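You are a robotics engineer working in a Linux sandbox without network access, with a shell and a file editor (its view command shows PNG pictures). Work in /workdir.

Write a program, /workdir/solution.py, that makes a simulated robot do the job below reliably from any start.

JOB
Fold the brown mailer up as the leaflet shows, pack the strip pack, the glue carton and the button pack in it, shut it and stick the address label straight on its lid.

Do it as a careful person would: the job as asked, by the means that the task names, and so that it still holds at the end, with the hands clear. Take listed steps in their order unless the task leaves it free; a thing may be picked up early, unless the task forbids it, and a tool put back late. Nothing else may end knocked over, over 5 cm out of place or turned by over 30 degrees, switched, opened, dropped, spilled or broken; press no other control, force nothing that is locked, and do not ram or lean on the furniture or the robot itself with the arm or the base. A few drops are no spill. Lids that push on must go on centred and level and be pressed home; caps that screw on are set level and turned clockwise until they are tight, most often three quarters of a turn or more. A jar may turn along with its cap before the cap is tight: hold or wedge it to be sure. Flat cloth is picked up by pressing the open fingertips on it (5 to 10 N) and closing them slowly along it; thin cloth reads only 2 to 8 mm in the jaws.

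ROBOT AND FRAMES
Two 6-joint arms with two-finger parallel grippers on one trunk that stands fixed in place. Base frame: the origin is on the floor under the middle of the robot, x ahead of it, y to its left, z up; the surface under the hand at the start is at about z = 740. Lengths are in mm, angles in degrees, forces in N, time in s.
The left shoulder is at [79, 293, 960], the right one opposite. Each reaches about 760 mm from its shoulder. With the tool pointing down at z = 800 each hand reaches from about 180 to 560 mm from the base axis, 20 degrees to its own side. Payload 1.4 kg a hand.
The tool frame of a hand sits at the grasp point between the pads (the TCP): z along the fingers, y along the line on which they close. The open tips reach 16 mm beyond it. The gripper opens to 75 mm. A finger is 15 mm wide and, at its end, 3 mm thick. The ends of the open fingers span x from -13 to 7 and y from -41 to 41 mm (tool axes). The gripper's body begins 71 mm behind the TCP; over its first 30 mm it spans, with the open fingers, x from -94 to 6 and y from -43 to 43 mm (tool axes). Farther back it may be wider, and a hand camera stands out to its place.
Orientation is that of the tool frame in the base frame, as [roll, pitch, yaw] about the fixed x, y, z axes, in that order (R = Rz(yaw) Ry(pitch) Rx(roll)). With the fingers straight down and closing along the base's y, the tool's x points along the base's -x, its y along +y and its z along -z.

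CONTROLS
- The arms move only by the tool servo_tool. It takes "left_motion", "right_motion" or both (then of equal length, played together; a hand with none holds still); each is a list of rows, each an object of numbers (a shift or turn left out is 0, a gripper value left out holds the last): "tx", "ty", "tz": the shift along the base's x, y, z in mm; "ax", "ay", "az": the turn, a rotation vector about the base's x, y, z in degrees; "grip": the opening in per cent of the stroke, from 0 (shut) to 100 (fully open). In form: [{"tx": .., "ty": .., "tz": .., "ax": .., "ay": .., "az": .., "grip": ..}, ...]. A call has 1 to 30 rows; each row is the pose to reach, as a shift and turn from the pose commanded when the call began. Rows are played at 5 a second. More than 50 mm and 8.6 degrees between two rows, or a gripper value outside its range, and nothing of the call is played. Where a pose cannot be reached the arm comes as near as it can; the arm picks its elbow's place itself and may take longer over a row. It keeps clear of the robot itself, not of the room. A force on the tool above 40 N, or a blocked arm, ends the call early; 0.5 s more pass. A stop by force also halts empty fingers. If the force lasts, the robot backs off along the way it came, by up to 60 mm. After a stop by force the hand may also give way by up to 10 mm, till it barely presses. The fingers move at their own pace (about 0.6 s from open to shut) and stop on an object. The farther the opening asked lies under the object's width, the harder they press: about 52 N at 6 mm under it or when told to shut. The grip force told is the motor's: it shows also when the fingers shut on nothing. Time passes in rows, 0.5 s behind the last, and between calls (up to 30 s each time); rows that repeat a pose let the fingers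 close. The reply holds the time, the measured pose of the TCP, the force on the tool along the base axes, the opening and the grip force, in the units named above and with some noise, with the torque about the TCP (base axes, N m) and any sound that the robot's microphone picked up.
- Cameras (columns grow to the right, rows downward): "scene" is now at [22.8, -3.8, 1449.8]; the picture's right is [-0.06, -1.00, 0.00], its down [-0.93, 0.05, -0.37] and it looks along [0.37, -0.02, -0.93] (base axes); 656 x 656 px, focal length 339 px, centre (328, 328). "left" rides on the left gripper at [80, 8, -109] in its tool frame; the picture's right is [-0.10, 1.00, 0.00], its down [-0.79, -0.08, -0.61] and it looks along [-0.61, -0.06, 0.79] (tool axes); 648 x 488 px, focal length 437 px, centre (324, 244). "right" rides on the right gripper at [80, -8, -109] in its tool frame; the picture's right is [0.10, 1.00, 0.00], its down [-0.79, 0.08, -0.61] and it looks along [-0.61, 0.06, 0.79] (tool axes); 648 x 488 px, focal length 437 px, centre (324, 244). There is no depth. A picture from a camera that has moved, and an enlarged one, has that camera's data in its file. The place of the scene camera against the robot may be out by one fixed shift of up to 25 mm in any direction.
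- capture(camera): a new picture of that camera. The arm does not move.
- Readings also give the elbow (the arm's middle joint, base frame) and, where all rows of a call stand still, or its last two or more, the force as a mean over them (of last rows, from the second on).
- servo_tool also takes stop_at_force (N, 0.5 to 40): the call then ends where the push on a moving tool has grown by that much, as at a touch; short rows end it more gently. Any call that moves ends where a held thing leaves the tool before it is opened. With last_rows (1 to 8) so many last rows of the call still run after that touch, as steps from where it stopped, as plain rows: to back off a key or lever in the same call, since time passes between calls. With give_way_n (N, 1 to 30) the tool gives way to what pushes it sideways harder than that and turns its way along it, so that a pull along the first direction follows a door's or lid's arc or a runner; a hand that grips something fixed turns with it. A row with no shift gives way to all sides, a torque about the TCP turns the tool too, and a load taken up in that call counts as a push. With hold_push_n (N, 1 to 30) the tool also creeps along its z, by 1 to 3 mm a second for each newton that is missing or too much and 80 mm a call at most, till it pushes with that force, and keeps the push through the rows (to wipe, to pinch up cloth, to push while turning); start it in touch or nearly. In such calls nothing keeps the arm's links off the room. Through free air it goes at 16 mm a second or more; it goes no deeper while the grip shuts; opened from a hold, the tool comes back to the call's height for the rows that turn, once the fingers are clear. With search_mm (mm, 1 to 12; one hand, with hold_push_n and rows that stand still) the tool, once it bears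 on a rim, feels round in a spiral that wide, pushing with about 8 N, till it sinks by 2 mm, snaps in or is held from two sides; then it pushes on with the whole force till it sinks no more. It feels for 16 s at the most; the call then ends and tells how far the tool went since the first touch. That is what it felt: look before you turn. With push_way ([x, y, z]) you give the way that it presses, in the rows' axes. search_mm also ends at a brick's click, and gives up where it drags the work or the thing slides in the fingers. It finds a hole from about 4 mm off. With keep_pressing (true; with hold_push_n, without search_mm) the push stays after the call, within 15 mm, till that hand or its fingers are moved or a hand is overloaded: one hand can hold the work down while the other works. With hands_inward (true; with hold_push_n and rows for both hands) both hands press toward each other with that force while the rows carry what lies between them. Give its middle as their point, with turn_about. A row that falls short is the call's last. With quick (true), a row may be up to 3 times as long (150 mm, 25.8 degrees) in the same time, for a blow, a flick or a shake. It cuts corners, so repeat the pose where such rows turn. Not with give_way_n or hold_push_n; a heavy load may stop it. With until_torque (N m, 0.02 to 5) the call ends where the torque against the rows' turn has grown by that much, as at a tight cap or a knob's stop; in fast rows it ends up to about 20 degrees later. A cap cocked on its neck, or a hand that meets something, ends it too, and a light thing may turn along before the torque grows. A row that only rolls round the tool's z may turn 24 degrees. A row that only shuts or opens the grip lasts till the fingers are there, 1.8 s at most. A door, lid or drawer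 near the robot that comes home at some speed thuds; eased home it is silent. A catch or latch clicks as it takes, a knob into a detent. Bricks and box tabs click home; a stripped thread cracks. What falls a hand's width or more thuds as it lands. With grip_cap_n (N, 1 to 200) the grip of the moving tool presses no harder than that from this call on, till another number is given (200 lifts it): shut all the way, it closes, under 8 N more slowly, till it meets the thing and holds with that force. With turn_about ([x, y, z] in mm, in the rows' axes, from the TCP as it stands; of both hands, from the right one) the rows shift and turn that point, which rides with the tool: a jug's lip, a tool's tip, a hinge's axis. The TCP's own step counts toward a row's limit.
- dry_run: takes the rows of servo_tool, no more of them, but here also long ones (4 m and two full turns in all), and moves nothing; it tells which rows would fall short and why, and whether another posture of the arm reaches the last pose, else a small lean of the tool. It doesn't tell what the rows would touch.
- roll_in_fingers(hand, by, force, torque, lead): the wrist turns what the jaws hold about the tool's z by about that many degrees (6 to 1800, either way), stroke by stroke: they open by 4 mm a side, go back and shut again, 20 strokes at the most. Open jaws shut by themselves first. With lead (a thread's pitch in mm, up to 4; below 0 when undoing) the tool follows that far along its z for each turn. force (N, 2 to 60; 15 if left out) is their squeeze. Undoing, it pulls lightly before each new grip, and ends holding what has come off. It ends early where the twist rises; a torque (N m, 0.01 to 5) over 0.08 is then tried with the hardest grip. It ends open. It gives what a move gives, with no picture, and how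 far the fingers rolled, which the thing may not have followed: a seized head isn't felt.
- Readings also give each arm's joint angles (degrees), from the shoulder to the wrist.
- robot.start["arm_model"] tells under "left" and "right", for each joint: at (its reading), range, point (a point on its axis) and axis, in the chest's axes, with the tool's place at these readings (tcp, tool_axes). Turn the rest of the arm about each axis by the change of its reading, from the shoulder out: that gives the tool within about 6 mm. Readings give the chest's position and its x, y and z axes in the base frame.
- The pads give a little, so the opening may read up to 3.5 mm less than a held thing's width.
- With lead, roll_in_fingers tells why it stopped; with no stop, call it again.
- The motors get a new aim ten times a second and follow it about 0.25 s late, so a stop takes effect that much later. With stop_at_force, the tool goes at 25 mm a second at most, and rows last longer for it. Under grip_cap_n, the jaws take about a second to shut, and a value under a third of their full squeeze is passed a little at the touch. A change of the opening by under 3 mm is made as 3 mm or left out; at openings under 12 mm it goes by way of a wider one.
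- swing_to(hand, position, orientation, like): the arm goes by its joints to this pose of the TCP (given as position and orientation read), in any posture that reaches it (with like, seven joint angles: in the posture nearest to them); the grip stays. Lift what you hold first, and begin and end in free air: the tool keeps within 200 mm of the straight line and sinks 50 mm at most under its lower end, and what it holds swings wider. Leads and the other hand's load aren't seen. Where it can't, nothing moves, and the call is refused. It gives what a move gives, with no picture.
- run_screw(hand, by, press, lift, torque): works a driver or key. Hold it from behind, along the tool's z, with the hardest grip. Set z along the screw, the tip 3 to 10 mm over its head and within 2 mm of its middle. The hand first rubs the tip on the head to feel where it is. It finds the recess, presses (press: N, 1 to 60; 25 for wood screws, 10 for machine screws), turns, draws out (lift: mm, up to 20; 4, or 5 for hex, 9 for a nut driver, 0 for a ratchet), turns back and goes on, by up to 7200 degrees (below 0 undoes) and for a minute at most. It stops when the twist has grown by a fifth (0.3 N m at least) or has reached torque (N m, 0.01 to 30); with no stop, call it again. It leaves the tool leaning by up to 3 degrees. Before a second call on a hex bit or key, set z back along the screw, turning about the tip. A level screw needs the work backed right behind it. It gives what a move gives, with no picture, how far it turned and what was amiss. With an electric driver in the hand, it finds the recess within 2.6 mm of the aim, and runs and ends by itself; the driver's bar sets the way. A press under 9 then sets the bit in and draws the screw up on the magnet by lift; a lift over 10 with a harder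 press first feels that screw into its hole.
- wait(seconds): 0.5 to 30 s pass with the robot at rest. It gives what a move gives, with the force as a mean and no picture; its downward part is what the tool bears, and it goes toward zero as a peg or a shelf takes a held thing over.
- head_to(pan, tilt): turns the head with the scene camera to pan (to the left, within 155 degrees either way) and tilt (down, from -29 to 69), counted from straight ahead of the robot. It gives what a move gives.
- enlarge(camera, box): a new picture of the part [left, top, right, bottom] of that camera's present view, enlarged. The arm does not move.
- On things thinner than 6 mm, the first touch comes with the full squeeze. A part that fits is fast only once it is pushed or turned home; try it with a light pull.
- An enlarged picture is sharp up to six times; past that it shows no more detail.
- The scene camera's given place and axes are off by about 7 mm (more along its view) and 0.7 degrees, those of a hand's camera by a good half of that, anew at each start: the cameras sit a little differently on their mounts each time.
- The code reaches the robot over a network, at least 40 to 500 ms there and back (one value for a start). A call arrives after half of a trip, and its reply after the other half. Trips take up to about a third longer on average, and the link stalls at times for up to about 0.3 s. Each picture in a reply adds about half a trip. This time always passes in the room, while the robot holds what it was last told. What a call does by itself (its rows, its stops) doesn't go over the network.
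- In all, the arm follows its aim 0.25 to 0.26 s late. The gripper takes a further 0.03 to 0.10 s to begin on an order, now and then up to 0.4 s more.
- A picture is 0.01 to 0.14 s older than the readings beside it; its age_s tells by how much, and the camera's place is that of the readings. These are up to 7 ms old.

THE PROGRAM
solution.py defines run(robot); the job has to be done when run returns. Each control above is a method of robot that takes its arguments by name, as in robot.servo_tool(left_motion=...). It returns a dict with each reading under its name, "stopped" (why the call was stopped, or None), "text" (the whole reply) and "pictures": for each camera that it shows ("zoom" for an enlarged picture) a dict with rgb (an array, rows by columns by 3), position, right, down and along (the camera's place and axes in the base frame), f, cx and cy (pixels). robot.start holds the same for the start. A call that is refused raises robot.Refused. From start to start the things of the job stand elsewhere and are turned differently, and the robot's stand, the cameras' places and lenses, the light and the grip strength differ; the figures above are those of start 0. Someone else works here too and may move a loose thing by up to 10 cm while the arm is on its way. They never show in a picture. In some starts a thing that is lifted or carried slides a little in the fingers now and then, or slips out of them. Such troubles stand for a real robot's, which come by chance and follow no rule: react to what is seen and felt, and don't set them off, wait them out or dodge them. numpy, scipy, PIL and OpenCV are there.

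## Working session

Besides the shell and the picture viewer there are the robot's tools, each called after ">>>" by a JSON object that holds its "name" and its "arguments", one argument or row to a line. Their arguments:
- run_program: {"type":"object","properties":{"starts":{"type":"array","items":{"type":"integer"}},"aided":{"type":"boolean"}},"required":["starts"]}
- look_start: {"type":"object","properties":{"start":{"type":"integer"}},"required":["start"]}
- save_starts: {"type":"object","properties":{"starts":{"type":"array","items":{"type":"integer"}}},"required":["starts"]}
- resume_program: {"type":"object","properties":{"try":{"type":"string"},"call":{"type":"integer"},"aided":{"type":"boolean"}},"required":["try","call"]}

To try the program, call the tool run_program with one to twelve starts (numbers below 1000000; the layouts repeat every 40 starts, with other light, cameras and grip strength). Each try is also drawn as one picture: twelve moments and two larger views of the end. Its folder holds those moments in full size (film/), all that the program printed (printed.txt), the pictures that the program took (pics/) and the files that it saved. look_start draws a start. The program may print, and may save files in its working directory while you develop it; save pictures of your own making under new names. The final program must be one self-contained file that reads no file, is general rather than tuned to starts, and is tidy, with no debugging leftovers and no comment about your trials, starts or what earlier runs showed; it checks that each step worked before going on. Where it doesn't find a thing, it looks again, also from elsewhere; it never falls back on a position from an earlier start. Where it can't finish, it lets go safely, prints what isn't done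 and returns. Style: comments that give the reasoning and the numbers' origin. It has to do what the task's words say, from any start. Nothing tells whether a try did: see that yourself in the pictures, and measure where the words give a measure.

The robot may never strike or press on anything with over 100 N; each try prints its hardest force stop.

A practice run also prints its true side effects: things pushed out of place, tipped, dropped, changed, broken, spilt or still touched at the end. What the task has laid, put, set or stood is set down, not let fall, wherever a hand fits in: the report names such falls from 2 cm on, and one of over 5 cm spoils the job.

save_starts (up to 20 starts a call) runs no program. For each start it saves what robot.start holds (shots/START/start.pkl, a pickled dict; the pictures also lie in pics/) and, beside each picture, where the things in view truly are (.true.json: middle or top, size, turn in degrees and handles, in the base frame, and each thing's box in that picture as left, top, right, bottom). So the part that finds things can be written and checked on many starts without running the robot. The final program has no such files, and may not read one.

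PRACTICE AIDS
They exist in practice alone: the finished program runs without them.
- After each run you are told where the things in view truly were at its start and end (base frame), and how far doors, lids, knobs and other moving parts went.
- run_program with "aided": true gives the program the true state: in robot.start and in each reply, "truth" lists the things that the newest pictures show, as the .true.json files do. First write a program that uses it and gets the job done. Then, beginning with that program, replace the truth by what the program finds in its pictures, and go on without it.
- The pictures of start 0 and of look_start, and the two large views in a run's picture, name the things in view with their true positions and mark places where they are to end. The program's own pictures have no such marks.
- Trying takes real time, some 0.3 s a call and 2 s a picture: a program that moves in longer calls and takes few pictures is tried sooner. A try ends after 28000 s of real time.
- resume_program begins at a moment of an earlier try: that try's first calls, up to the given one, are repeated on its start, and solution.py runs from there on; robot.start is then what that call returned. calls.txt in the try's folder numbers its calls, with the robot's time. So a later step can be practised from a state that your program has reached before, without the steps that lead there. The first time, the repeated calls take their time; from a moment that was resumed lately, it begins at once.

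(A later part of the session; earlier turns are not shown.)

```bash
cd /workdir && cat src/d_see.py
```

```text
# ---------------------------------------------------------------- pictures

def along_edges(outline, step):
    """Points along a convex outline and the outward normals there."""
    points, normals = [], []
    for a, b, normal in zip(outline, np.roll(outline, -1, 0), outward(outline)):
        count = int(norm(b - a) / step)
        points += [a + (b - a) * (k + 0.5) / count for k in range(count)]
        normals += [normal] * count
    return np.array(points), np.array(normals)


def cut_edges(name):
    """Points and normals along those edges of a panel that are no creases."""
    points, normals = along_edges(PANELS[name][3], 4)
    beyond = at_height(points + 2 * normals, 0)
    cut = np.all([slab_distance(np.eye(4), other, 0, beyond) > 0 for *_, other in PANELS.values()], 0)
    u, v = np.abs(points.T)
    cut &= (v > 13) | (name != 'front')                 # the thumb notch
    cut &= (v < 257) | (np.abs(u - 35.5) > 15)          # the tabs
    return at_height(points[cut], CARD), at_height(normals[cut], 0)


EDGES = {name: cut_edges(name) for name in PANELS}
RIM, RIM_NORMALS = (np.vstack(part) for part in zip(*EDGES.values()))


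class Picture:
    """What a camera saw, where that camera was, and which pixels the arms leave clear."""

    def __init__(self, shot):
        self.rgb = cv2.GaussianBlur(shot['rgb'].astype('f'), (0, 0), 0.7)
        self.brown = self.rgb @ np.float32([1.15, 0, -1])
        self.clear = np.ones_like(self.brown)
        self.focal, self.centre = shot['f'], np.array([shot['cx'], shot['cy']])
        axes = np.array([shot['right'], shot['down'], shot['along']]).T
        self.given = self.pose = frame(shot['position'], turn(turn_vector(axes)))

    def project(self, points, pose=None):
        local = carry(inv(self.pose if pose is None else pose), points)
        return local[..., :2] / np.maximum(local[..., 2:], 1) * self.focal + self.centre

    def hide(self, centres, radii):
        depths = carry(inv(self.pose), centres)[:, 2]
        for pixel, depth, radius in zip(self.project(centres), depths, radii):
            if depth > 1.5 * radius:
                # A ball looks larger toward the rim of a wide picture.
                slant = np.hypot(1, norm(pixel - self.centre) / self.focal)
                cv2.circle(self.clear, pixel.astype(int).tolist(),
                           int(min(slant, 2) * radius * self.focal / depth), 0, -1)

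    @staticmethod
    def read(image, pixels):
        """The image between its pixels; 0 outside it."""
        places = np.clip(np.atleast_3d(pixels.T).T - 0.5, -9, 9999).astype('f')
        values = cv2.remap(image, places, None, cv2.INTER_LINEAR)
        return values.reshape(*pixels.shape[:-1], *image.shape[2:])

    def from_above(self, image, z):
        """The image as a map over GRID, right for what lies at this height."""
        return self.read(image, self.project(at_height(GRID, z)))

    def behind(self, points):
        """The places on the table that these points hide."""
        rays = points - self.pose[:3, 3]
        return points + rays * (TABLE - points[..., 2:]) / rays[..., 2:]

    def steps(self, image, points, normals, reach):
        """Where the image falls most steeply across each edge point, within reach pixels:
        those pixels, the directions across the edge, and the steepness."""
        pixels = self.project(points)
        across = self.project(points + np.cross(normals, (0, 0, 1))) - pixels
        across = across[:, ::-1] * [1, -1] / (norm(across, axis=1)[:, None] + 1e-9)
        across *= np.sign(np.sum(across * (self.project(points + normals) - pixels), 1))[:, None]
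        offsets = np.arange(-reach - 1, reach + 1.1, 0.5)
        lines = pixels[:, None] + offsets[:, None] * across[:, None]
        values, clear = self.read(image, lines), self.read(self.clear, lines) > 0.99
        fall = (values[:, :-2] - values[:, 2:]) * (clear[:, :-2] & clear[:, 2:])
        before, here, after = fall[:, :-2], fall[:, 1:-1], fall[:, 2:]
        # Of two clear steps the nearer one is taken.
        worth = np.minimum(here, 0.6 * np.percentile(here.max(1), 90)) * (1 - 0.3 * np.abs(offsets[2:-2]) / reach)
        pick = np.arange(len(points)), np.argmax(worth * (here >= np.maximum(before, after)), 1)
        fine = (after - before)[pick] / np.maximum(2 * (2 * here - before - after)[pick], 1e-3)
        return (pixels + (offsets[2:-2][pick[1]] + np.clip(fine, -1, 1) / 2)[:, None] * across, across,
                here[pick] * clear[:, len(offsets) // 2])


def match(score, outlines, yaws, near=None, reach=np.inf, ring=16):
    """The pose on the table at which the outlines cover most of a map's score and have least of
    it round them, and the mean score by which they do."""
    half = int((max(norm(outline, axis=1).max() for outline in outlines) + ring) / CELL) + 2
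    allowed = near is None or norm(GRID - near[:2, 3], axis=2) < reach
    best = (-np.inf, None)
    for yaw in yaws:
        stamp = np.zeros((2 * half + 1,) * 2, 'f')
        for outline in outlines:
            corners = outline @ turn((0, 0, yaw))[:2, :2].T / CELL + half
            cv2.fillConvexPoly(stamp, np.round(8 * corners[:, ::-1]).astype('i4'), 1, shift=3)
        stamp = 2 * stamp - cv2.dilate(stamp, np.ones((2 * int(ring / CELL) + 1,) * 2))
        fit = cv2.filter2D(score.astype('f'), -1, stamp, borderType=cv2.BORDER_CONSTANT)
        fit = np.where(allowed, fit / np.abs(stamp).sum(), -1)
        if fit.max() > best[0]:
            best = (fit.max(), flat(*GRID[np.unravel_index(fit.argmax(), fit.shape)], yaw))
    return best[::-1]


def find_blank(picture, near=None):
    """The flat blank's pose to some millimetres, as this picture has it."""
    brown, clear = (picture.from_above(image, TABLE + CARD) for image in (picture.brown, picture.clear))
    card = np.percentile(picture.brown, 98)
    score = np.clip(4 * brown / card - 2, -1, 1) * clear
    outlines = [outline for *_, outline in PANELS.values()]
    if near is None:
        near = match(score, outlines, range(0, 360, 6))[0]
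    return match(score, outlines, yaw_of(near) + np.arange(-10, 11, 2), near, 80)[0]


def align(picture, box):
    """Move the picture's camera until the flat blank's edges lie where it shows them. Returns the
    weights of that pose's six errors, or None if the edges do not fit."""
    start = picture.pose = box @ inv(find_blank(picture, box)) @ picture.pose
    points, normals, change = carry(box, RIM), RIM_NORMALS @ box[:3, :3].T, np.zeros(6)
    for reach in (30, 20, 12, 6, 4, 3):
        pixels, across, steep = picture.steps(picture.brown, points, normals, reach)
        seen = steep > 0.25 * np.percentile(steep, 95)
        if seen.sum() < 60:
            return None

        def misses(change):
            off = picture.project(points[seen], nudged(start, change)) - pixels[seen]
            return np.r_[np.sum(off * across[seen], 1), change * np.repeat([0.01, 0.03], 3) * reach]

        fit = least_squares(misses, change, loss='cauchy', f_scale=reach / 5)
        change, picture.pose = fit.x, nudged(start, fit.x)
    if np.sum(np.abs(fit.fun) < 1) < 0.7 * picture.read(picture.clear, picture.project(points)).sum():
        return None
    # However sharp the picture, the arm's model holds only to 0.5 mm and 0.1 degrees.
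    spread = inv(fit.jac.T @ fit.jac) + np.diag(np.repeat([0.3, 0.01], 3))
    return np.linalg.cholesky(inv(spread)).T


def footprint(pose, outline):
    return slab_distance(pose, outline, 0, at_height(GRID, pose[2, 3])) < CELL / 2


# ---------------------------------------------------------------- looking round, calibration

BOARD, BOARD_TOP = rectangle(150, 230), TABLE + 9
LABEL, FEEDER, FEEDER_TOP = rectangle(100, 62), rectangle(120, 118), TABLE + 75
# Expected sizes of an arm's errors: joint offsets, sag, the foot's and the camera's shift and turn.
ERROR_SIZES = np.array([[3] * 6, [0.5] * 6, [12, 12, 12, 1, 1, 1], [3, 3, 3, 0.5, 0.5, 0.5]])


class Eyes(Rig):

    def picture(self, side=None, around=None):
        """A hand camera's picture, or the scene camera's, enlarged round the given points."""
        if side:
            arm = self.arms[side]
            picture = Picture(self.robot.capture(camera=arm.name)['pictures'][arm.name])
            picture.pose = arm.camera(arm.joints(self.reading), picture.given)
        elif around is None:
            picture = self.overview = Picture(self.robot.capture(camera='scene')['pictures']['scene'])
            picture.pose = picture.given @ self.scene_error
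        else:
            pixels, size = self.overview.project(around), self.overview.brown.shape[::-1]
            low, high = np.clip([pixels.min(0), pixels.max(0)], 0, size).astype(int).tolist()
            picture = Picture(self.robot.enlarge(camera='scene', box=low + high)['pictures']['zoom'])
            picture.pose = picture.given @ self.scene_error
        plate = [(x, y, 862) for x, y in ((165, 420), (165, -420), (60, -420), (60, 420))]
        if not side:
            cv2.fillConvexPoly(picture.clear, picture.project(plate).astype('i4'), 0)
        for s, arm in self.arms.items():
            (centres,), radii = arm.balls(arm.joints(self.reading), self.reading[arm.name + '_finger_gap'])
            near = (radii < 15) | (s != side)
            picture.hide(centres[near], radii[near] * 1.15 + 3)
        return picture

    def step_aside(self, *sides):
        """Out of the scene camera's view of board and feeder."""
        for side in sides:
            self.travel(side, mirrored(side, tool((250, 580, TABLE + 200), (0, 0, -1), (-1, 0, 0))), 60)

    def survey(self):
        """Find the flat blank, and map what the hands and the mailer must keep clear of."""
        self.step_aside(LEFT, RIGHT)
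        for tilt in (62, 54, 68):
            self.robot.head_to(pan=0, tilt=tilt)
            self.box = find_blank(self.picture())
            picture = self.picture(around=carry(self.box, RIM * 1.12))
            self.box = find_blank(picture, self.box)
            weights = align(picture, self.box)
            if weights is not None and self.map_obstacles() > 0.65:
                return inv(self.box) @ picture.pose, weights, picture.given
        raise Failed('the mailer, the board or the label was not found')

    def map_obstacles(self):
        picture = self.overview
        clear = picture.from_above(picture.clear, TABLE) > 0.99
        colour = picture.from_above(picture.rgb, TABLE)
        mailer = np.any([footprint(self.box, outline) for *_, outline in PANELS.values()], 0)
        # The card serves as the measure of brightness and colour cast.
        self.card = np.median(colour[mailer & clear], 0)
        beside = clear & (distance_transform_edt(~mailer) > 2)
        # What stands upright is drawn out away from the camera, so the leaflet and the wall are
        # the pale patches that reach the map's far end, and their near rim is their foot.
        patches = label_patches(beside & (colour[..., 2] > 0.9 * self.card[2]))[0]
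        self.keep_clear('leaflet', binary_fill_holes(np.isin(patches, patches[-1]) & (patches > 0)), TABLE + 400)
        beside &= self.obstacles['leaflet'][0] > 8
        light = np.clip(6 * (picture.rgb / self.card).mean(2) - 2.7, -1, 1)
        self.board, board_fit = match(np.where(beside, picture.from_above(light, BOARD_TOP), -1),
                                      [BOARD], range(0, 180, 4))
        self.keep_clear('board', footprint(self.board, BOARD), BOARD_TOP + 17)
        white = cv2.morphologyEx((picture.rgb / self.card)[..., 2], cv2.MORPH_CLOSE, np.ones((5, 5)))
        white = picture.from_above(np.clip(3 * white - 3, -1, 1), FEEDER_TOP)
        beside = on_map(beside & (self.obstacles['board'][0] > 20), picture.behind(at_height(GRID, FEEDER_TOP)))
        self.label, label_fit = match(np.where(beside, white, -1), [LABEL], range(-90, 90, 4))
        # The label hangs over the feeder's near edge.
        self.keep_clear('feeder', footprint(self.label @ frame((33, 0, 0)), FEEDER)
                        | footprint(self.label, LABEL), FEEDER_TOP)
        return min(board_fit, label_fit)

    def viewpoints(self, side, count):
        """Postures, as unlike each other as can be, from which the hand's camera sees the blank."""
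        arm, dice = self.arms[side], np.random.default_rng(0)
        picture = Picture(self.robot.start['pictures'][arm.name])
        mount = inv(arm.nominal(arm.joints(self.robot.start))[0][0]) @ picture.given
        rim, poses = carry(self.box, RIM), []
        while len(poses) < 600:
            sideways, forward, bearing, distance = dice.uniform((-10, -5, 0, 260), (55, 45, 360, 360))
            pose = mirrored(side, tool((0, 0, 0), lean(sideways, forward), (cos(bearing), sin(bearing), 0)))
            camera = pose @ mount
            # The fingers fill the lower half of the picture.
            pose = frame(rim[dice.integers(len(rim))] - carry(camera, (0, -distance / 4, distance))) @ pose
            inside = np.abs(picture.project(rim, pose @ mount) / picture.centre - (1, 0.5)) < (0.85, 0.4)
            if camera[2, 2] < -0.75 and inside.all(1).sum() > 120:
                poses.append(pose)
        postures, miss = arm.solve(poses)
        good = (miss < 1) & (np.min(list(self.room(side, postures, 75).values()), 0) > 50)
        postures = postures[good & np.all((postures > arm.limits[0] + 8) & (postures < arm.limits[1] - 8), 1)]
        chosen = [np.argmin(norm(postures - postures.mean(0), axis=1))]
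        while len(chosen) < count:
            apart = norm((postures[:, None] - postures[chosen]) / postures.std(0), axis=2)
            chosen.append(np.argmax(apart.min(1)))
        return postures[chosen]

    def calibrate(self, scene):
        """The hands stand up to 30 mm and 6 degrees from where they are read. Each camera's pose
        over the flat blank is measured in many postures, and the arms' errors are fitted to it."""
        box, views = self.box, {LEFT: [], RIGHT: []}
        for side, arm in self.arms.items():
            postures = list(self.viewpoints(side, 10))
            while postures:
                q = postures.pop(np.argmin(norm(postures - arm.aim, axis=1)))
                self.travel(side, arm.true(q)[0][0], 75)
                self.stay(side, rows=1)
                picture = self.picture(side)
                weights = align(picture, box)
                if weights is not None:
                    views[side].append((inv(box) @ picture.pose, weights, picture.given, arm.joints(self.reading)))
            if len(views[side]) < 6:
                raise Failed(f'the {arm.name} camera did not find the flat mailer')
            self.step_aside(side)
        return self.fit_errors(box, scene, views)

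    def fit_errors(self, box, scene, views):
        def off(place, camera, view):
            error = inv(place @ view[0]) @ camera
            return view[1] @ np.r_[error[:3, 3], turn_vector(error[:3, :3])]

        def misses(x):
            place = box @ flat(*x[:3], 0)
            wrong = inv(scene[2]) @ place @ scene[0]
            parts = [wrong[:3, 3] / 16, turn_vector(wrong[:3, :3]) / 0.7, x[3:]]
            for (side, arm), error in zip(self.arms.items(), x[3:].reshape(2, 4, 6) * ERROR_SIZES):
                *_, given, q = zip(*views[side])
                cameras = arm.camera(np.array(q), np.array(given), error)
                parts += [off(place, camera, view) for camera, view in zip(cameras, views[side])]
            return np.concatenate(parts)

        fit = least_squares(misses, np.zeros(51), loss='soft_l1', f_scale=2, ftol=1e-3)
        fit = least_squares(misses, fit.x, loss='cauchy', f_scale=3, ftol=1e-4)
        for arm, error in zip(self.arms.values(), fit.x[3:].reshape(2, 4, 6) * ERROR_SIZES):
            arm.error = error
        self.box = box @ flat(*fit.x[:3], 0)
        self.scene_error = inv(scene[2]) @ self.box @ scene[0]
        return fit.fun[54:]
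```

```bash
cd /workdir && cat src/e_fold.py
```

```text
# ---------------------------------------------------------------- folding

def pad(point, fingers, camera, gap, push):
    """Tool pose with the end of that finger at `point` whose inner face looks along `push`."""
    across = tool((0, 0, 0), fingers, camera)[:3, 1]
    return tool(point, fingers, camera, (2, -np.sign(across @ push) * gap / 2, TIP))


def ramp(x, *knots):
    """Piecewise linear in x through the (x, y) knots."""
    return np.interp(x, *zip(*knots))


class Folder(Eyes):

    def on_box(self, side, pose):
        return self.box @ mirrored(side, pose)

    def stroke(self, side, poses, gap=None, force=(0, 0, 0)):
        """Follow poses and forces that are written for the left hand in the mailer's frame."""
        force = np.array(force) * [1, side, 1] @ self.box[:3, :3].T
        self.follow(side, [self.on_box(side, pose) for pose in poses], gap, force)

    def push(self, side, poses, ways, load, most, gap=None, extra=(0, 0, 0), rows=4):
        """A stroke against a crease. The arm is so soft that a newton holds it back by up to 8 mm,
        so the load along `ways` is learnt from the lag every few rows and made up for."""
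        arm, ways = self.arms[side], np.array(ways, float)
        extra, gaps = np.broadcast_to(extra, ways.shape), np.broadcast_to(gap, len(ways))
        for part in np.array_split(np.arange(len(poses)), np.ceil(len(poses) / rows)):
            self.stroke(side, [poses[k] for k in part], gaps[part], load * ways[part] + extra[part])
            way = self.box[:3, :3] @ (ways[part[-1]] * [1, side, 1])
            lag = (carry(self.pose(side), (0, 0, TIP)) - carry(self.actual(side), (0, 0, TIP))) @ way
            load = np.clip(load + 0.8 * lag / arm.give(way), 0, most); tell(self,'load %.1f'%load,side)
        return load

    def slide(self, side, goal, step=5, gap=None, force=(0, 0, 0)):
        force = np.array(force) * [1, side, 1] @ self.box[:3, :3].T
        self.line(side, self.on_box(side, goal), step, gap, force)

    def reach(self, side, goal, gap):
        self.travel(side, self.on_box(side, goal), gap)

    def hold(self, side, u, v, fingers, camera=TO_ROBOT, force=20, gap=0, above=25):
        """Press the card on the table with the fingertips."""
        spot = tool((u, v, CARD), fingers, camera)
        self.reach(side, raised(spot, above), gap)
        self.slide(side, spot, 8)
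        self.bear_down(side, force)
        self.angles['tilt'] = 0

    def hold_floor(self, side):
        self.hold(side, -25, 40, lean(15, 16), TO_ROBOT, 18, above=70); tell(self,'hold',side)

    def let_go(self, side, height=70):
        self.stay(side, rows=1)
        self.line(side, raised(self.pose(side), height), 14)

    def crease_back(self, s, sideways):
        """No finger gets under the flat lid. So the back wall is held down and the blank's front
        edge is rubbed up with a pad: the crease keeps some 15 degrees, and the lid stands off."""
        radius, gap = FLOOR_U + 139, 60

        # The pad turns with the card. It must not twist on it, or it works its way off the edge.
        def at(a, out=0, up=0):
            point = (FLOOR_U - radius * cos(a) - out, 55, radius * sin(a) + up)
            return pad(point, lean(sideways, 6 - 0.6 * a), OUTWARD, gap, (1, 0, 0))

        self.hold(-s, 108, 35, lean(30, 10), (-0.3, 1, 0), 21); tell(self,'hold',-s)
        self.reach(s, at(0, 10, 25), gap)
        self.slide(s, at(0, 8), 6)
        self.stay(s, force=(0, 0, -4))
        # The push is aimed at the holder, lest the blank turn.
        self.stroke(s, [at(0, 0, -1)] * 3, force=[(push, -0.3 * push, -4) for push in (3, 6, 9)]); tell(self,'push',s)
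        arc = span(0, 45, 1.5)[1:]
        for arc in np.array_split(arc,5): self.stroke(s, [at(a) for a in arc], force=[
            9 * np.array([cos(a), -0.3, -sin(a)]) + min(a / 8, 1.5) * np.array([sin(a), 0, cos(a)]) for a in arc]); tell(self,'up',s)
        arc = span(45, 20, 3)
        self.stroke(s, [at(a) for a in arc], force=[(3 * cos(a), 0, -3 * sin(a)) for a in arc])
        self.slide(s, at(20, 15), 8); tell(self,'off')
        self.slide(s, raised(at(20, 15), 30), 10)
        self.let_go(-s)
        self.angles.update(back=15, tilt=15)

    def fork(self, back, twist, front=0, drop=0, gap=60):
        """The open hand with one finger under the wing; it rolls with the lid."""
        slope = ramp(back + front, (13, 25), (50, 15), (90, 5), (120, 0), (140, -15))
        t = ramp(back + front, (20, twist[0]), (90, twist[1]))
        fingers = (sin(t) * cos(slope), -cos(t) * cos(slope), -sin(slope))
        return (crease('front', -front) @ crease('back', back) @ crease('lid', self.angles.get('lid', 0))
                @ pad((205, 112, -drop), fingers, TO_ROBOT, gap, (0, 0, 1)))

    def fork_way(self, twist):
        """Poses beside the wing, level with the gap under it, and in that gap."""
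        back = self.angles['back']
        under = self.fork(back, twist, drop=min(138 * sin(back) - 4, 25))
        beside = frame(-70 * under[:3, 2] * (1, 1, 0)) @ under
        return raised(beside, 40), beside, under

    def fork_in(self, s, twist):
        above, beside, under = self.fork_way(twist)
        self.reach(s, above, 60)
        self.slide(s, beside, 10)
        self.slide(s, under, 8); tell(self,'under',s)

    def crease_front(self, s, twist, held):
        """The same for the front wall: it is held down while the blank is lifted by a wing."""
        back = self.angles['back']
        self.hold(-s, -98, held, lean(10, 3), (-0.3, 1, 0), 22, above=75); tell(self,'hold',-s)
        self.fork_in(s, twist)
        arc = span(0, 72, 3)
        # The back crease gives by some 12 degrees under the load.
        self.stroke(s, [self.fork(back + min(a, 12), twist, a) for a in arc], force=[(-sin(a), 0, cos(a)) for a in arc]); tell(self,'tip',s)
        self.stroke(s, [self.fork(back + max(a - 48, 0) / 2, twist, a, max(0, 38 - a)) for a in span(72, 24, 4)]); tell(self,'down',s)
        # The lid sinks on to the finger as the holder leaves.
        self.slide(s, backed(self.fork(back, twist, 24, 14), 70), 12); tell(self,'out',s)
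        self.let_go(-s, 110); tell(self,'free',s)
        self.angles.update(front=32, tilt=back)

    def raise_lid(self, s, twist, held=0, forward=4):
        """Card springs back by four tenths, so the back wall is laid right over. One hand lifts it
        while the floor is held down, then pinches the wing so that the other hand can come behind
        the lid and press it on."""
        def behind(a, out=0, drop=0):
            point = carry(crease('back', a), (160, 85 + out, -drop))
            return tool(point, lean(ramp(a, (100, 55), (150, 25)), forward), TO_ROBOT, (7, 0, TIP))

        self.hold(-s, -35, held, lean(10, 12), (-0.3, 1, 0), 22, above=75); tell(self,'hold',-s)
        self.fork_in(s, twist)
        arc = span(self.angles['back'], 98, 4)
        self.stroke(s, [self.fork(a, twist) for a in arc], force=[(-1.5 * sin(a), 0, 1.5 * cos(a)) for a in arc]); tell(self,'up',s)
        gaps = [48, 36, 24, 12, 0, 0]
        self.stroke(s, [self.fork(98, twist, gap=max(gap, CARD)) for gap in gaps], gaps); tell(self,'pinched %.1f'%self.gap(s),s)
        self.angles['back'] = 98
        self.let_go(-s)
        self.expect(self.gap(s) > 1, 'the wing is not between the fingers')
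        self.reach(-s, behind(140, 110, 30), 0)
        self.stroke(s, [self.fork(a, twist, gap=CARD) for a in span(98, 140, 3)], force=(0, 0, -3)); tell(self,'up',s)
        self.angles['back'] = 135
        self.slide(-s, behind(140, 0, 30), 12)
        self.slide(-s, behind(140), 6, force=(0, 0, -3)); tell(self,'taken',-s)
        self.stay(s, gap=30, rows=3)
        self.slide(s, backed(self.fork(140, twist, drop=13, gap=30), 75), 12); tell(self,'out',s)
        self.stroke(-s, [behind(a) for a in span(140, 176, 4)], force=(0, 0, -3))
        self.stay(-s, force=(0, 0, -8), rows=10); tell(self,'flat',-s)
        self.stroke(-s, [behind(a) for a in span(172, 78, 5)])
        self.angles['back'] = 85
        self.slide(-s, behind(78, 85), 15); tell(self,'out')

    def fold_front(self, s, held, v):
        """The wall's edge rides on a pad until the wall is steeper than the finger; from there
        the fingertip pushes on its face."""
        def at(a, out=0):
            forward = ramp(a, (50, 8), (110, 20))
            down = max(a, 90 - forward)
            edge = carry(crease('front', a), (-139, v, 0))
            point = edge + min(17, edge[2] - 3) * np.array([cos(down), 0, -sin(down)]) - (out, 0, 0)
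            return pad(point, lean(ramp(a, (30, 10), (110, 38)), forward), OUTWARD, gap(a), (1, 0, 0))

        def gap(a):
            return ramp(a, (30, 55), (60, 30))

        def way(a):
            """The force for one newton across the wall; friction cannot lift steeply."""
            aim = max(a + 5, 62)
            return np.array([sin(aim), -0.3 * sin(aim), cos(aim)]) / cos(aim - a)

        first = self.angles['front']
        self.hold(-s, *held, lean(26, 10), (0.1, 1, 0), 19, above=75); tell(self,'hold',-s)
        self.reach(s, raised(at(first, 14), 30), gap(first))
        self.slide(s, at(first, 14), 6)
        self.stroke(s, [at(first)] * 2, force=[1.5 * way(first), 3 * way(first)]); tell(self,'push',s)
        arc = np.r_[span(first, 156, 4), [156] * 4]
        self.push(s, [at(a) for a in arc], [way(a) for a in arc], 3.5, 9, [gap(a) for a in arc])
        self.stroke(s, [at(a) for a in span(150, 72, 6)]); tell(self,'back',s)
        self.angles['front'] = 82
        self.line(s, raised(self.pose(s), 45))
        self.let_go(-s); tell(self,'free')

    def fold_ear(self, s, wall):
        name, end = (wall + ' ear', LEFT), 1 if wall == 'back' else -1
        self.hold_floor(-s)
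        standing = crease(wall, self.angles[wall])

        def way(e):
            return (standing @ crease(name, e))[:3, 2]

        def behind(e, out=0):
            point = carry(standing @ crease(name, e), (end * (FLOOR_U + 28), 150, -5 - out))
            if wall == 'back':
                fingers = lean(ramp(e, (0, 45), (90, 30), (150, 12)), ramp(e, (20, 10), (90, 24), (150, 38)))
                camera = (-1, -ramp(e, (0, 0.2), (70, 1.2), (140, 3)), 0)
            else:
                fingers = lean(ramp(e, (0, 5), (90, 18)), 12)
                camera = (-1, -ramp(e, (0, 2.6), (90, 2), (150, 1.2)), 0)
            return tool(point, fingers, camera)

        first = self.angles.get((name[0], s), 0) - 4
        self.reach(s, backed(behind(first, 22 if wall == 'back' else 14), 60), 0); tell(self,'before',s)
        self.slide(s, behind(first, 22 if wall == 'back' else 14), 10); tell(self,'behind %d'%first,s)
        self.slide(s, behind(first), 10)
        arc = np.r_[span(first, 162, 8), [162] * 3]
        self.push(s, [behind(e) for e in arc], [way(e) for e in arc], 0.8, 3.5)
        self.stroke(s, [behind(e) for e in span(150, 66, 10)]); tell(self,'back',s)
        self.angles[name[0], s] = 85
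        self.slide(s, backed(behind(66, 5), 70), 14); tell(self,'out',s)
        self.let_go(-s)

    def straighten_back(self, s):
        """A wall that leans out lifts its ears into the way of the roll. The front wall is held
        upright; the back wall is pushed there, and the crease's friction keeps it so."""
        def behind(a, out=0):
            return tool(carry(crease('back', a), (FLOOR_U + 150, 142, -8 - out)), lean(52, 24), TO_ROBOT)

        first = self.angles['back'] - 5
        self.reach(s, backed(behind(first, 15), 45), 0); tell(self,'before',s)
        self.slide(s, behind(first, 15), 13)
        arc = np.r_[span(first, 98, 4), [98] * 2]
        self.push(s, [behind(a) for a in arc], [crease('back', a)[:3, 2] for a in arc], 0.8, 2)
        self.slide(s, behind(80, 8), 8); tell(self,'back',s)
        self.slide(s, backed(behind(80, 12), 55), 14); tell(self,'out',s)
        self.angles['back'] = 88

    def front_grip(self, angle, v, sideways):
        return crease('front', angle) @ tool((-FLOOR_U - 45, v, CARD / 2), (cos(sideways), -sin(sideways), 0), OUTWARD)

    def take_front(self, s, how):
        """Pinch the front wall and set it upright."""
        grip = self.front_grip(self.angles['front'], *how)
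        self.reach(s, raised(backed(grip, 20), 35), 40)
        self.slide(s, grip, 12)
        self.squeeze(s, 200); tell(self,'gripped %.1f'%self.gap(s),s)
        self.expect(1 < self.gap(s) < 4.5, 'the front wall is not between the fingers')
        self.slide(s, self.front_grip(89, *how), force=(0, 0, -3))
        self.angles['front'] = 88

    def push_ears(self, s):
        """An ear that stands out would catch on the rising side wall: both are pushed in."""
        def at(v):
            return tool((0, v, 40), lean(48, 6), OUTWARD)

        self.reach(s, raised(at(142), 50), 62)
        self.slide(s, at(142), 12)
        self.slide(s, at(90), 9, force=(0, -1.2, 0)); tell(self,'ears',s)
        self.slide(s, at(130), 12)
        self.slide(s, raised(at(140), 50), 14); tell(self,'off',s)
        self.angles.update({('front ear', s): 87, ('back ear', s): 87})

    def raise_side(self, s, how, forward):
        """The other hand tips the box back, so that a finger gets under the side's three panels.
        They are raised until the walls stop them. A push across their end then breaks the first
        crease of the narrow top, which must give before the second or the tabs miss their slots."""
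        side, top = ('outer', LEFT), ('top', LEFT)

        def gap(a):
            return ramp(a, (100, 40), (150, 56))

        def at(a):
            outer, steep = min(a, 90), min(a + 30, 85)
            edge = carry(crease(side, outer) @ crease(top, a - outer), (-42, 258, 0))
            # The nearer to the top's two creases the push, the more surely the first one gives.
            depth = ramp(a, (30, 21), (60, 28), (90, 42))
            point = edge - depth * np.array([0, cos(max(a, steep)), sin(max(a, steep))])
            return pad(point, lean(90 - steep, ramp(a, (12, forward), (70, 22))), TO_ROBOT, gap(a), (0, -1, 0))

        # A fingertip that touched the table on its way in would jam there.
        grip, under = self.front_grip(89, *how), raised(at(12), -3)
        self.stay(-s)
        self.angles['tilt'] = 21
        self.stroke(-s, [crease('back', -a) @ grip for a in span(3, 21, 3)]); tell(self,'tipped',-s)
        self.settle(-s); tell(self,'settled',-s)
        self.reach(s, frame((0, 36, 35)) @ under, gap(12))
        self.slide(s, frame((0, 36, 0)) @ under, 10); tell(self,'beside',s)
        self.slide(s, under, 8); tell(self,'under',s)
        self.stroke(-s, [crease('back', -a) @ grip for a in span(18, 0, 3)], force=(0, 0, -3))
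        self.bear_down(-s, 16); tell(self,'down',-s)
        self.angles['tilt'] = 0
        for arc, load, most in ((span(12, 92, 5), 1.0, 3), (span(97, 157, 5), 3.8, 5.2)):
            self.push(s, [at(a) for a in arc], [(0, -sin(a), cos(a)) for a in arc], load, most, [gap(a) for a in arc])
        eased = crease(side, -50) @ at(122)
        self.stroke(s, [blend(at(157), eased, share) for share in np.linspace(0, 1, 10)], gap(122)); tell(self,'eased',s)
        self.slide(s, backed(eased, 62), 14); tell(self,'off',s)
        self.angles.update({('outer', s): 38, ('top', s): 32})

    def astride(self, v, z, gap, forward=38, sideways=0):
        """The hand over a side wall, its inner fingertip at v and z."""
        return pad((ramp(forward, (22, -5), (38, 18)), v, z), lean(sideways, forward), TO_ROBOT, gap, (0, 1, 0))

    def roll(self, s):
        """The inner finger takes the inner wall round and down, keeping well away from its end;
        then the jaws close on both walls low down, which draws the tabs over the floor."""
        # v and z of the inner fingertip, gap, forward and sideways lean, force along v and z
        way = np.array([(195, 84, 30, 22, 20, 0, 0), (160, 92, 55, 22, 20, -1, 0),
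                        (122, 102, 75, 22, 15, -2, 0), (92, 106, 75, 22, 5, -2, -1.5),
                        (70, 97, 75, 22, 0, -2, -3), (60, 77, 75, 22, 0, -1.2, -3.5),
                        (62, 56, 75, 24, 0, 0, -3.5), (72, 38, 68, 30, 0, 1, -3.5),
                        (78, 21, 50, 36, 0, 0.5, -3), (86, 15, 30, 38, 0, 0.3, -2), (101, 14, 9, 38, 0, 0, -1.5)])
        self.reach(s, raised(self.astride(*way[0, :5]), 50), 30)
        self.slide(s, self.astride(*way[0, :5]), 10); tell(self,'beside',s)
        rows = np.vstack([np.linspace(a, b, 5)[1:] for a, b in zip(way, way[1:])])
        for part in np.array_split(rows, 5):
            self.stroke(s, [self.astride(*row[:5]) for row in part], np.where(part[:, 2] < 15, 0, part[:, 2]),
                        np.c_[0 * part[:, 0], part[:, 5:]]); tell(self,'v%d z%d'%tuple(part[-1,:2]),s)
        self.seat(s)

    def seat(self, s):
        """A light grip keeps the tabs over their slots while the palm presses them home."""
        heard = self.clicks
        self.squeeze(s, 200); tell(self,'gap %.1f'%self.gap(s),s)
        if self.gap(s) < 14:
            self.squeeze(s, 7)
            for force in (8, 15, 22):
                if self.clicks == heard:
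                    self.stay(s, force=(0, 0, -force), rows=3); tell(self,'f%d'%force,s)
        self.stay(s, rows=1)
        # An inner wall that has not locked springs back and could hook the finger.
        gap = 30 if self.clicks > heard else 75
        self.stay(s, gap=gap, rows=3); tell(self,'open',s)
        self.slide(s, raised(self.astride(105 - gap / 2, 14, gap), 80), 10); tell(self,'out',s)
        self.angles.update({('outer', s): 90, ('top', s): 81, ('inner', s): 99})

    def fold_side(self, s, how, forward):
        self.take_front(-s, how)
        self.bear_down(-s, 16)
        if self.angles.get(('outer', s), 0) < 25:
            self.push_ears(s)
            self.raise_side(s, how, forward)
            self.look(('outer', s), ('top', s), ('inner', s))
            self.expect(self.angles['outer', s] > 25, 'the side wall has not risen')
        if not self.rolled(-s):
            self.straighten_back(s)
        self.roll(s)
        self.leave_wall(-s)

    def rolled(self, s):
        return self.angles.get(('inner', s), 0) > 85 and self.angles.get(('outer', s), 0) > 80

    def take_wall(self, s, forward=22, u=-5):
        grip = tool((u, 105, 45), lean(0, forward), TO_ROBOT)
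        self.reach(s, raised(backed(grip, 20), 35), 34)
        self.slide(s, grip, 12)
        self.squeeze(s, 200); tell(self,'gripped %.1f'%self.gap(s),s)
        self.expect(6 < self.gap(s) < 12, 'the side wall is not between the fingers')

    def leave_wall(self, s):
        self.stay(s, rows=1)
        self.stay(s, gap=34, rows=2)
        self.line(s, raised(backed(self.pose(s), 20), 35), 14)

    def lid_frame(self, angle=None):
        return crease('back', self.angles['back']) @ crease('lid', self.angles.get('lid', 0) if angle is None else angle)

    def fold_tuck(self, s, slant=55, camera=-1, first=15):
        def pinch(angle):
            grip = tool((300, 50, CARD / 2), (-sin(slant), -cos(slant), 0), (camera, 0, 0))
            return self.lid_frame() @ crease('tuck', angle) @ grip

        # The wrist cannot point straight down so high up: the hand comes already tilted.
        start = frame(pinch(0)[:3, 3], pinch(first)[:3, :3])
        self.reach(s, backed(start, 60), 50)
        self.slide(s, start, 12)
        self.stroke(s, [blend(start, pinch(first), k / 5) for k in range(1, 6)], [40, 28, 16, 0, 0])
        self.squeeze(s, 200, 2); tell(self,'pinched %.1f'%self.gap(s),s)
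        for part in np.array_split(span(first, 84, 5)[1:], 2):
            self.stroke(s, [pinch(t) for t in part], force=(2.5, 0, 0)); tell(self,'t%d'%part[-1],s)
        self.stroke(s, [pinch(t) for t in span(78, 42, 7)]); tell(self,'eased',s)
        self.angles['tuck'] = 42
        self.stay(s, gap=36, rows=2)
        self.slide(s, backed(pinch(42), 60), 14); tell(self,'off',s)

    def fold_wing(self, s, slant=18, camera=-1):
        lid = self.lid_frame()
        self.take_wall(-s, 35, -30)
        self.bear_down(-s, 18)

        def at(v, ahead, gap):
            return lid @ pad((203, v, CARD + ahead), (-sin(slant), -cos(slant), 0), (camera, 0, 0), gap, (0, 0, -1))

        def swung(e):
            return at(97.6 + 50 * cos(e) + 3 * sin(e), 50 * sin(e) - ramp(e, (0, 8), (90, 0)), gap(e))

        def gap(e):
            return ramp(e, (20, 10), (85, 75), (120, 70), (135, 48))

        self.reach(s, backed(at(148, -22, 10), 55), 10)
        self.slide(s, at(148, -22, 10), 12); tell(self,'behind',s)
        arc = span(0, 135, 7)
        ways = [lid[:3, :3] @ (0, -sin(e), cos(e)) for e in arc]
        self.push(s, [swung(e) for e in arc], ways, 1.5, 5, [gap(e) for e in arc])
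        gaps = [40, 31, 22, 14, 6]
        self.stroke(s, [at(v, g - 6, g) for v, g in zip((64, 62, 61, 60, 60), gaps)], gaps[:-1] + [0], (0, -1.5, 0))
        self.squeeze(s, 200); tell(self,'gap %.1f'%self.gap(s),s)
        self.stay(s, rows=10)
        self.stroke(s, [at(v, n, g) for v, n, g in ((62, 20, 34), (68, 42, 60), (82, 54, 72), (105, 54, 72))], [34, 60, 72, 72]); tell(self,'opened',s)
        self.angles['wing', s] = 95
        self.slide(s, backed(at(110, 54, 72), 40), 14); tell(self,'off',s)
        self.leave_wall(-s)

    def shut(self, s, v=25):
        def front_tip(lid, tuck, forward, gap):
            point = carry(self.lid_frame(lid) @ crease('tuck', tuck), (269.1 + 43, v, 0))
            return pad(point, lean(12, forward), OUTWARD, gap, (1, 0, 0))

        def rear_tip(lid, forward, gap):
            return pad(carry(self.lid_frame(lid), (269.1 - 26, v, 0)), lean(12, forward), OUTWARD, gap, (-1, 0, 0))

        lid, tuck = self.angles.get('lid', 0), self.angles['tuck']
        # Lid's and flap's angles, the hand's lean, the gap, the push along u and z.
        way = np.array([(lid, tuck, 20, 68, 0, -1), (9, 65, 16, 68, 0.4, -2.8), (13, 88, 10, 64, 1.6, -4.5),
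                        (17, 114, 5, 54, 1.6, -4.5), (22, 114, 5, 39, 1.2, -4), (42, 114, 25, 39, 0.8, -2.5),
                        (65, 114, 46, 39, 0.8, -2)])
        self.reach(s, raised(front_tip(*way[0, :4]), 35), way[0, 3])
        self.slide(s, front_tip(*way[0, :4]), 8)
        for a, b in zip(way, way[1:]):
            rows = np.linspace(a, b, 7)[1:]
            self.stroke(s, [front_tip(*row[:4]) for row in rows], rows[:, 3], np.insert(rows[:, 4:], 1, 0, 1)); tell(self,'lid %d %d'%tuple(b[:2]),s)
        rows = np.linspace((66, 46, 39), (70, 12, 66), 8)[1:]
        self.stroke(s, [rear_tip(*row) for row in rows], rows[:, 2], (0.5, 0, -3)); tell(self,'opened',s)
        self.stroke(s, [rear_tip(a, 12, 66) for a in span(73, 90, 3)], force=(0, 0, -4)); tell(self,'down',s)
        for f in (6,10): self.stay(s, force=(0, 0, -f), rows=4); tell(self,'pressed',s)
        self.stay(s, rows=1)
        self.line(s, raised(self.pose(s), 50), 10); tell(self,'off',s)
        self.angles.update(lid=91, tuck=88)
```

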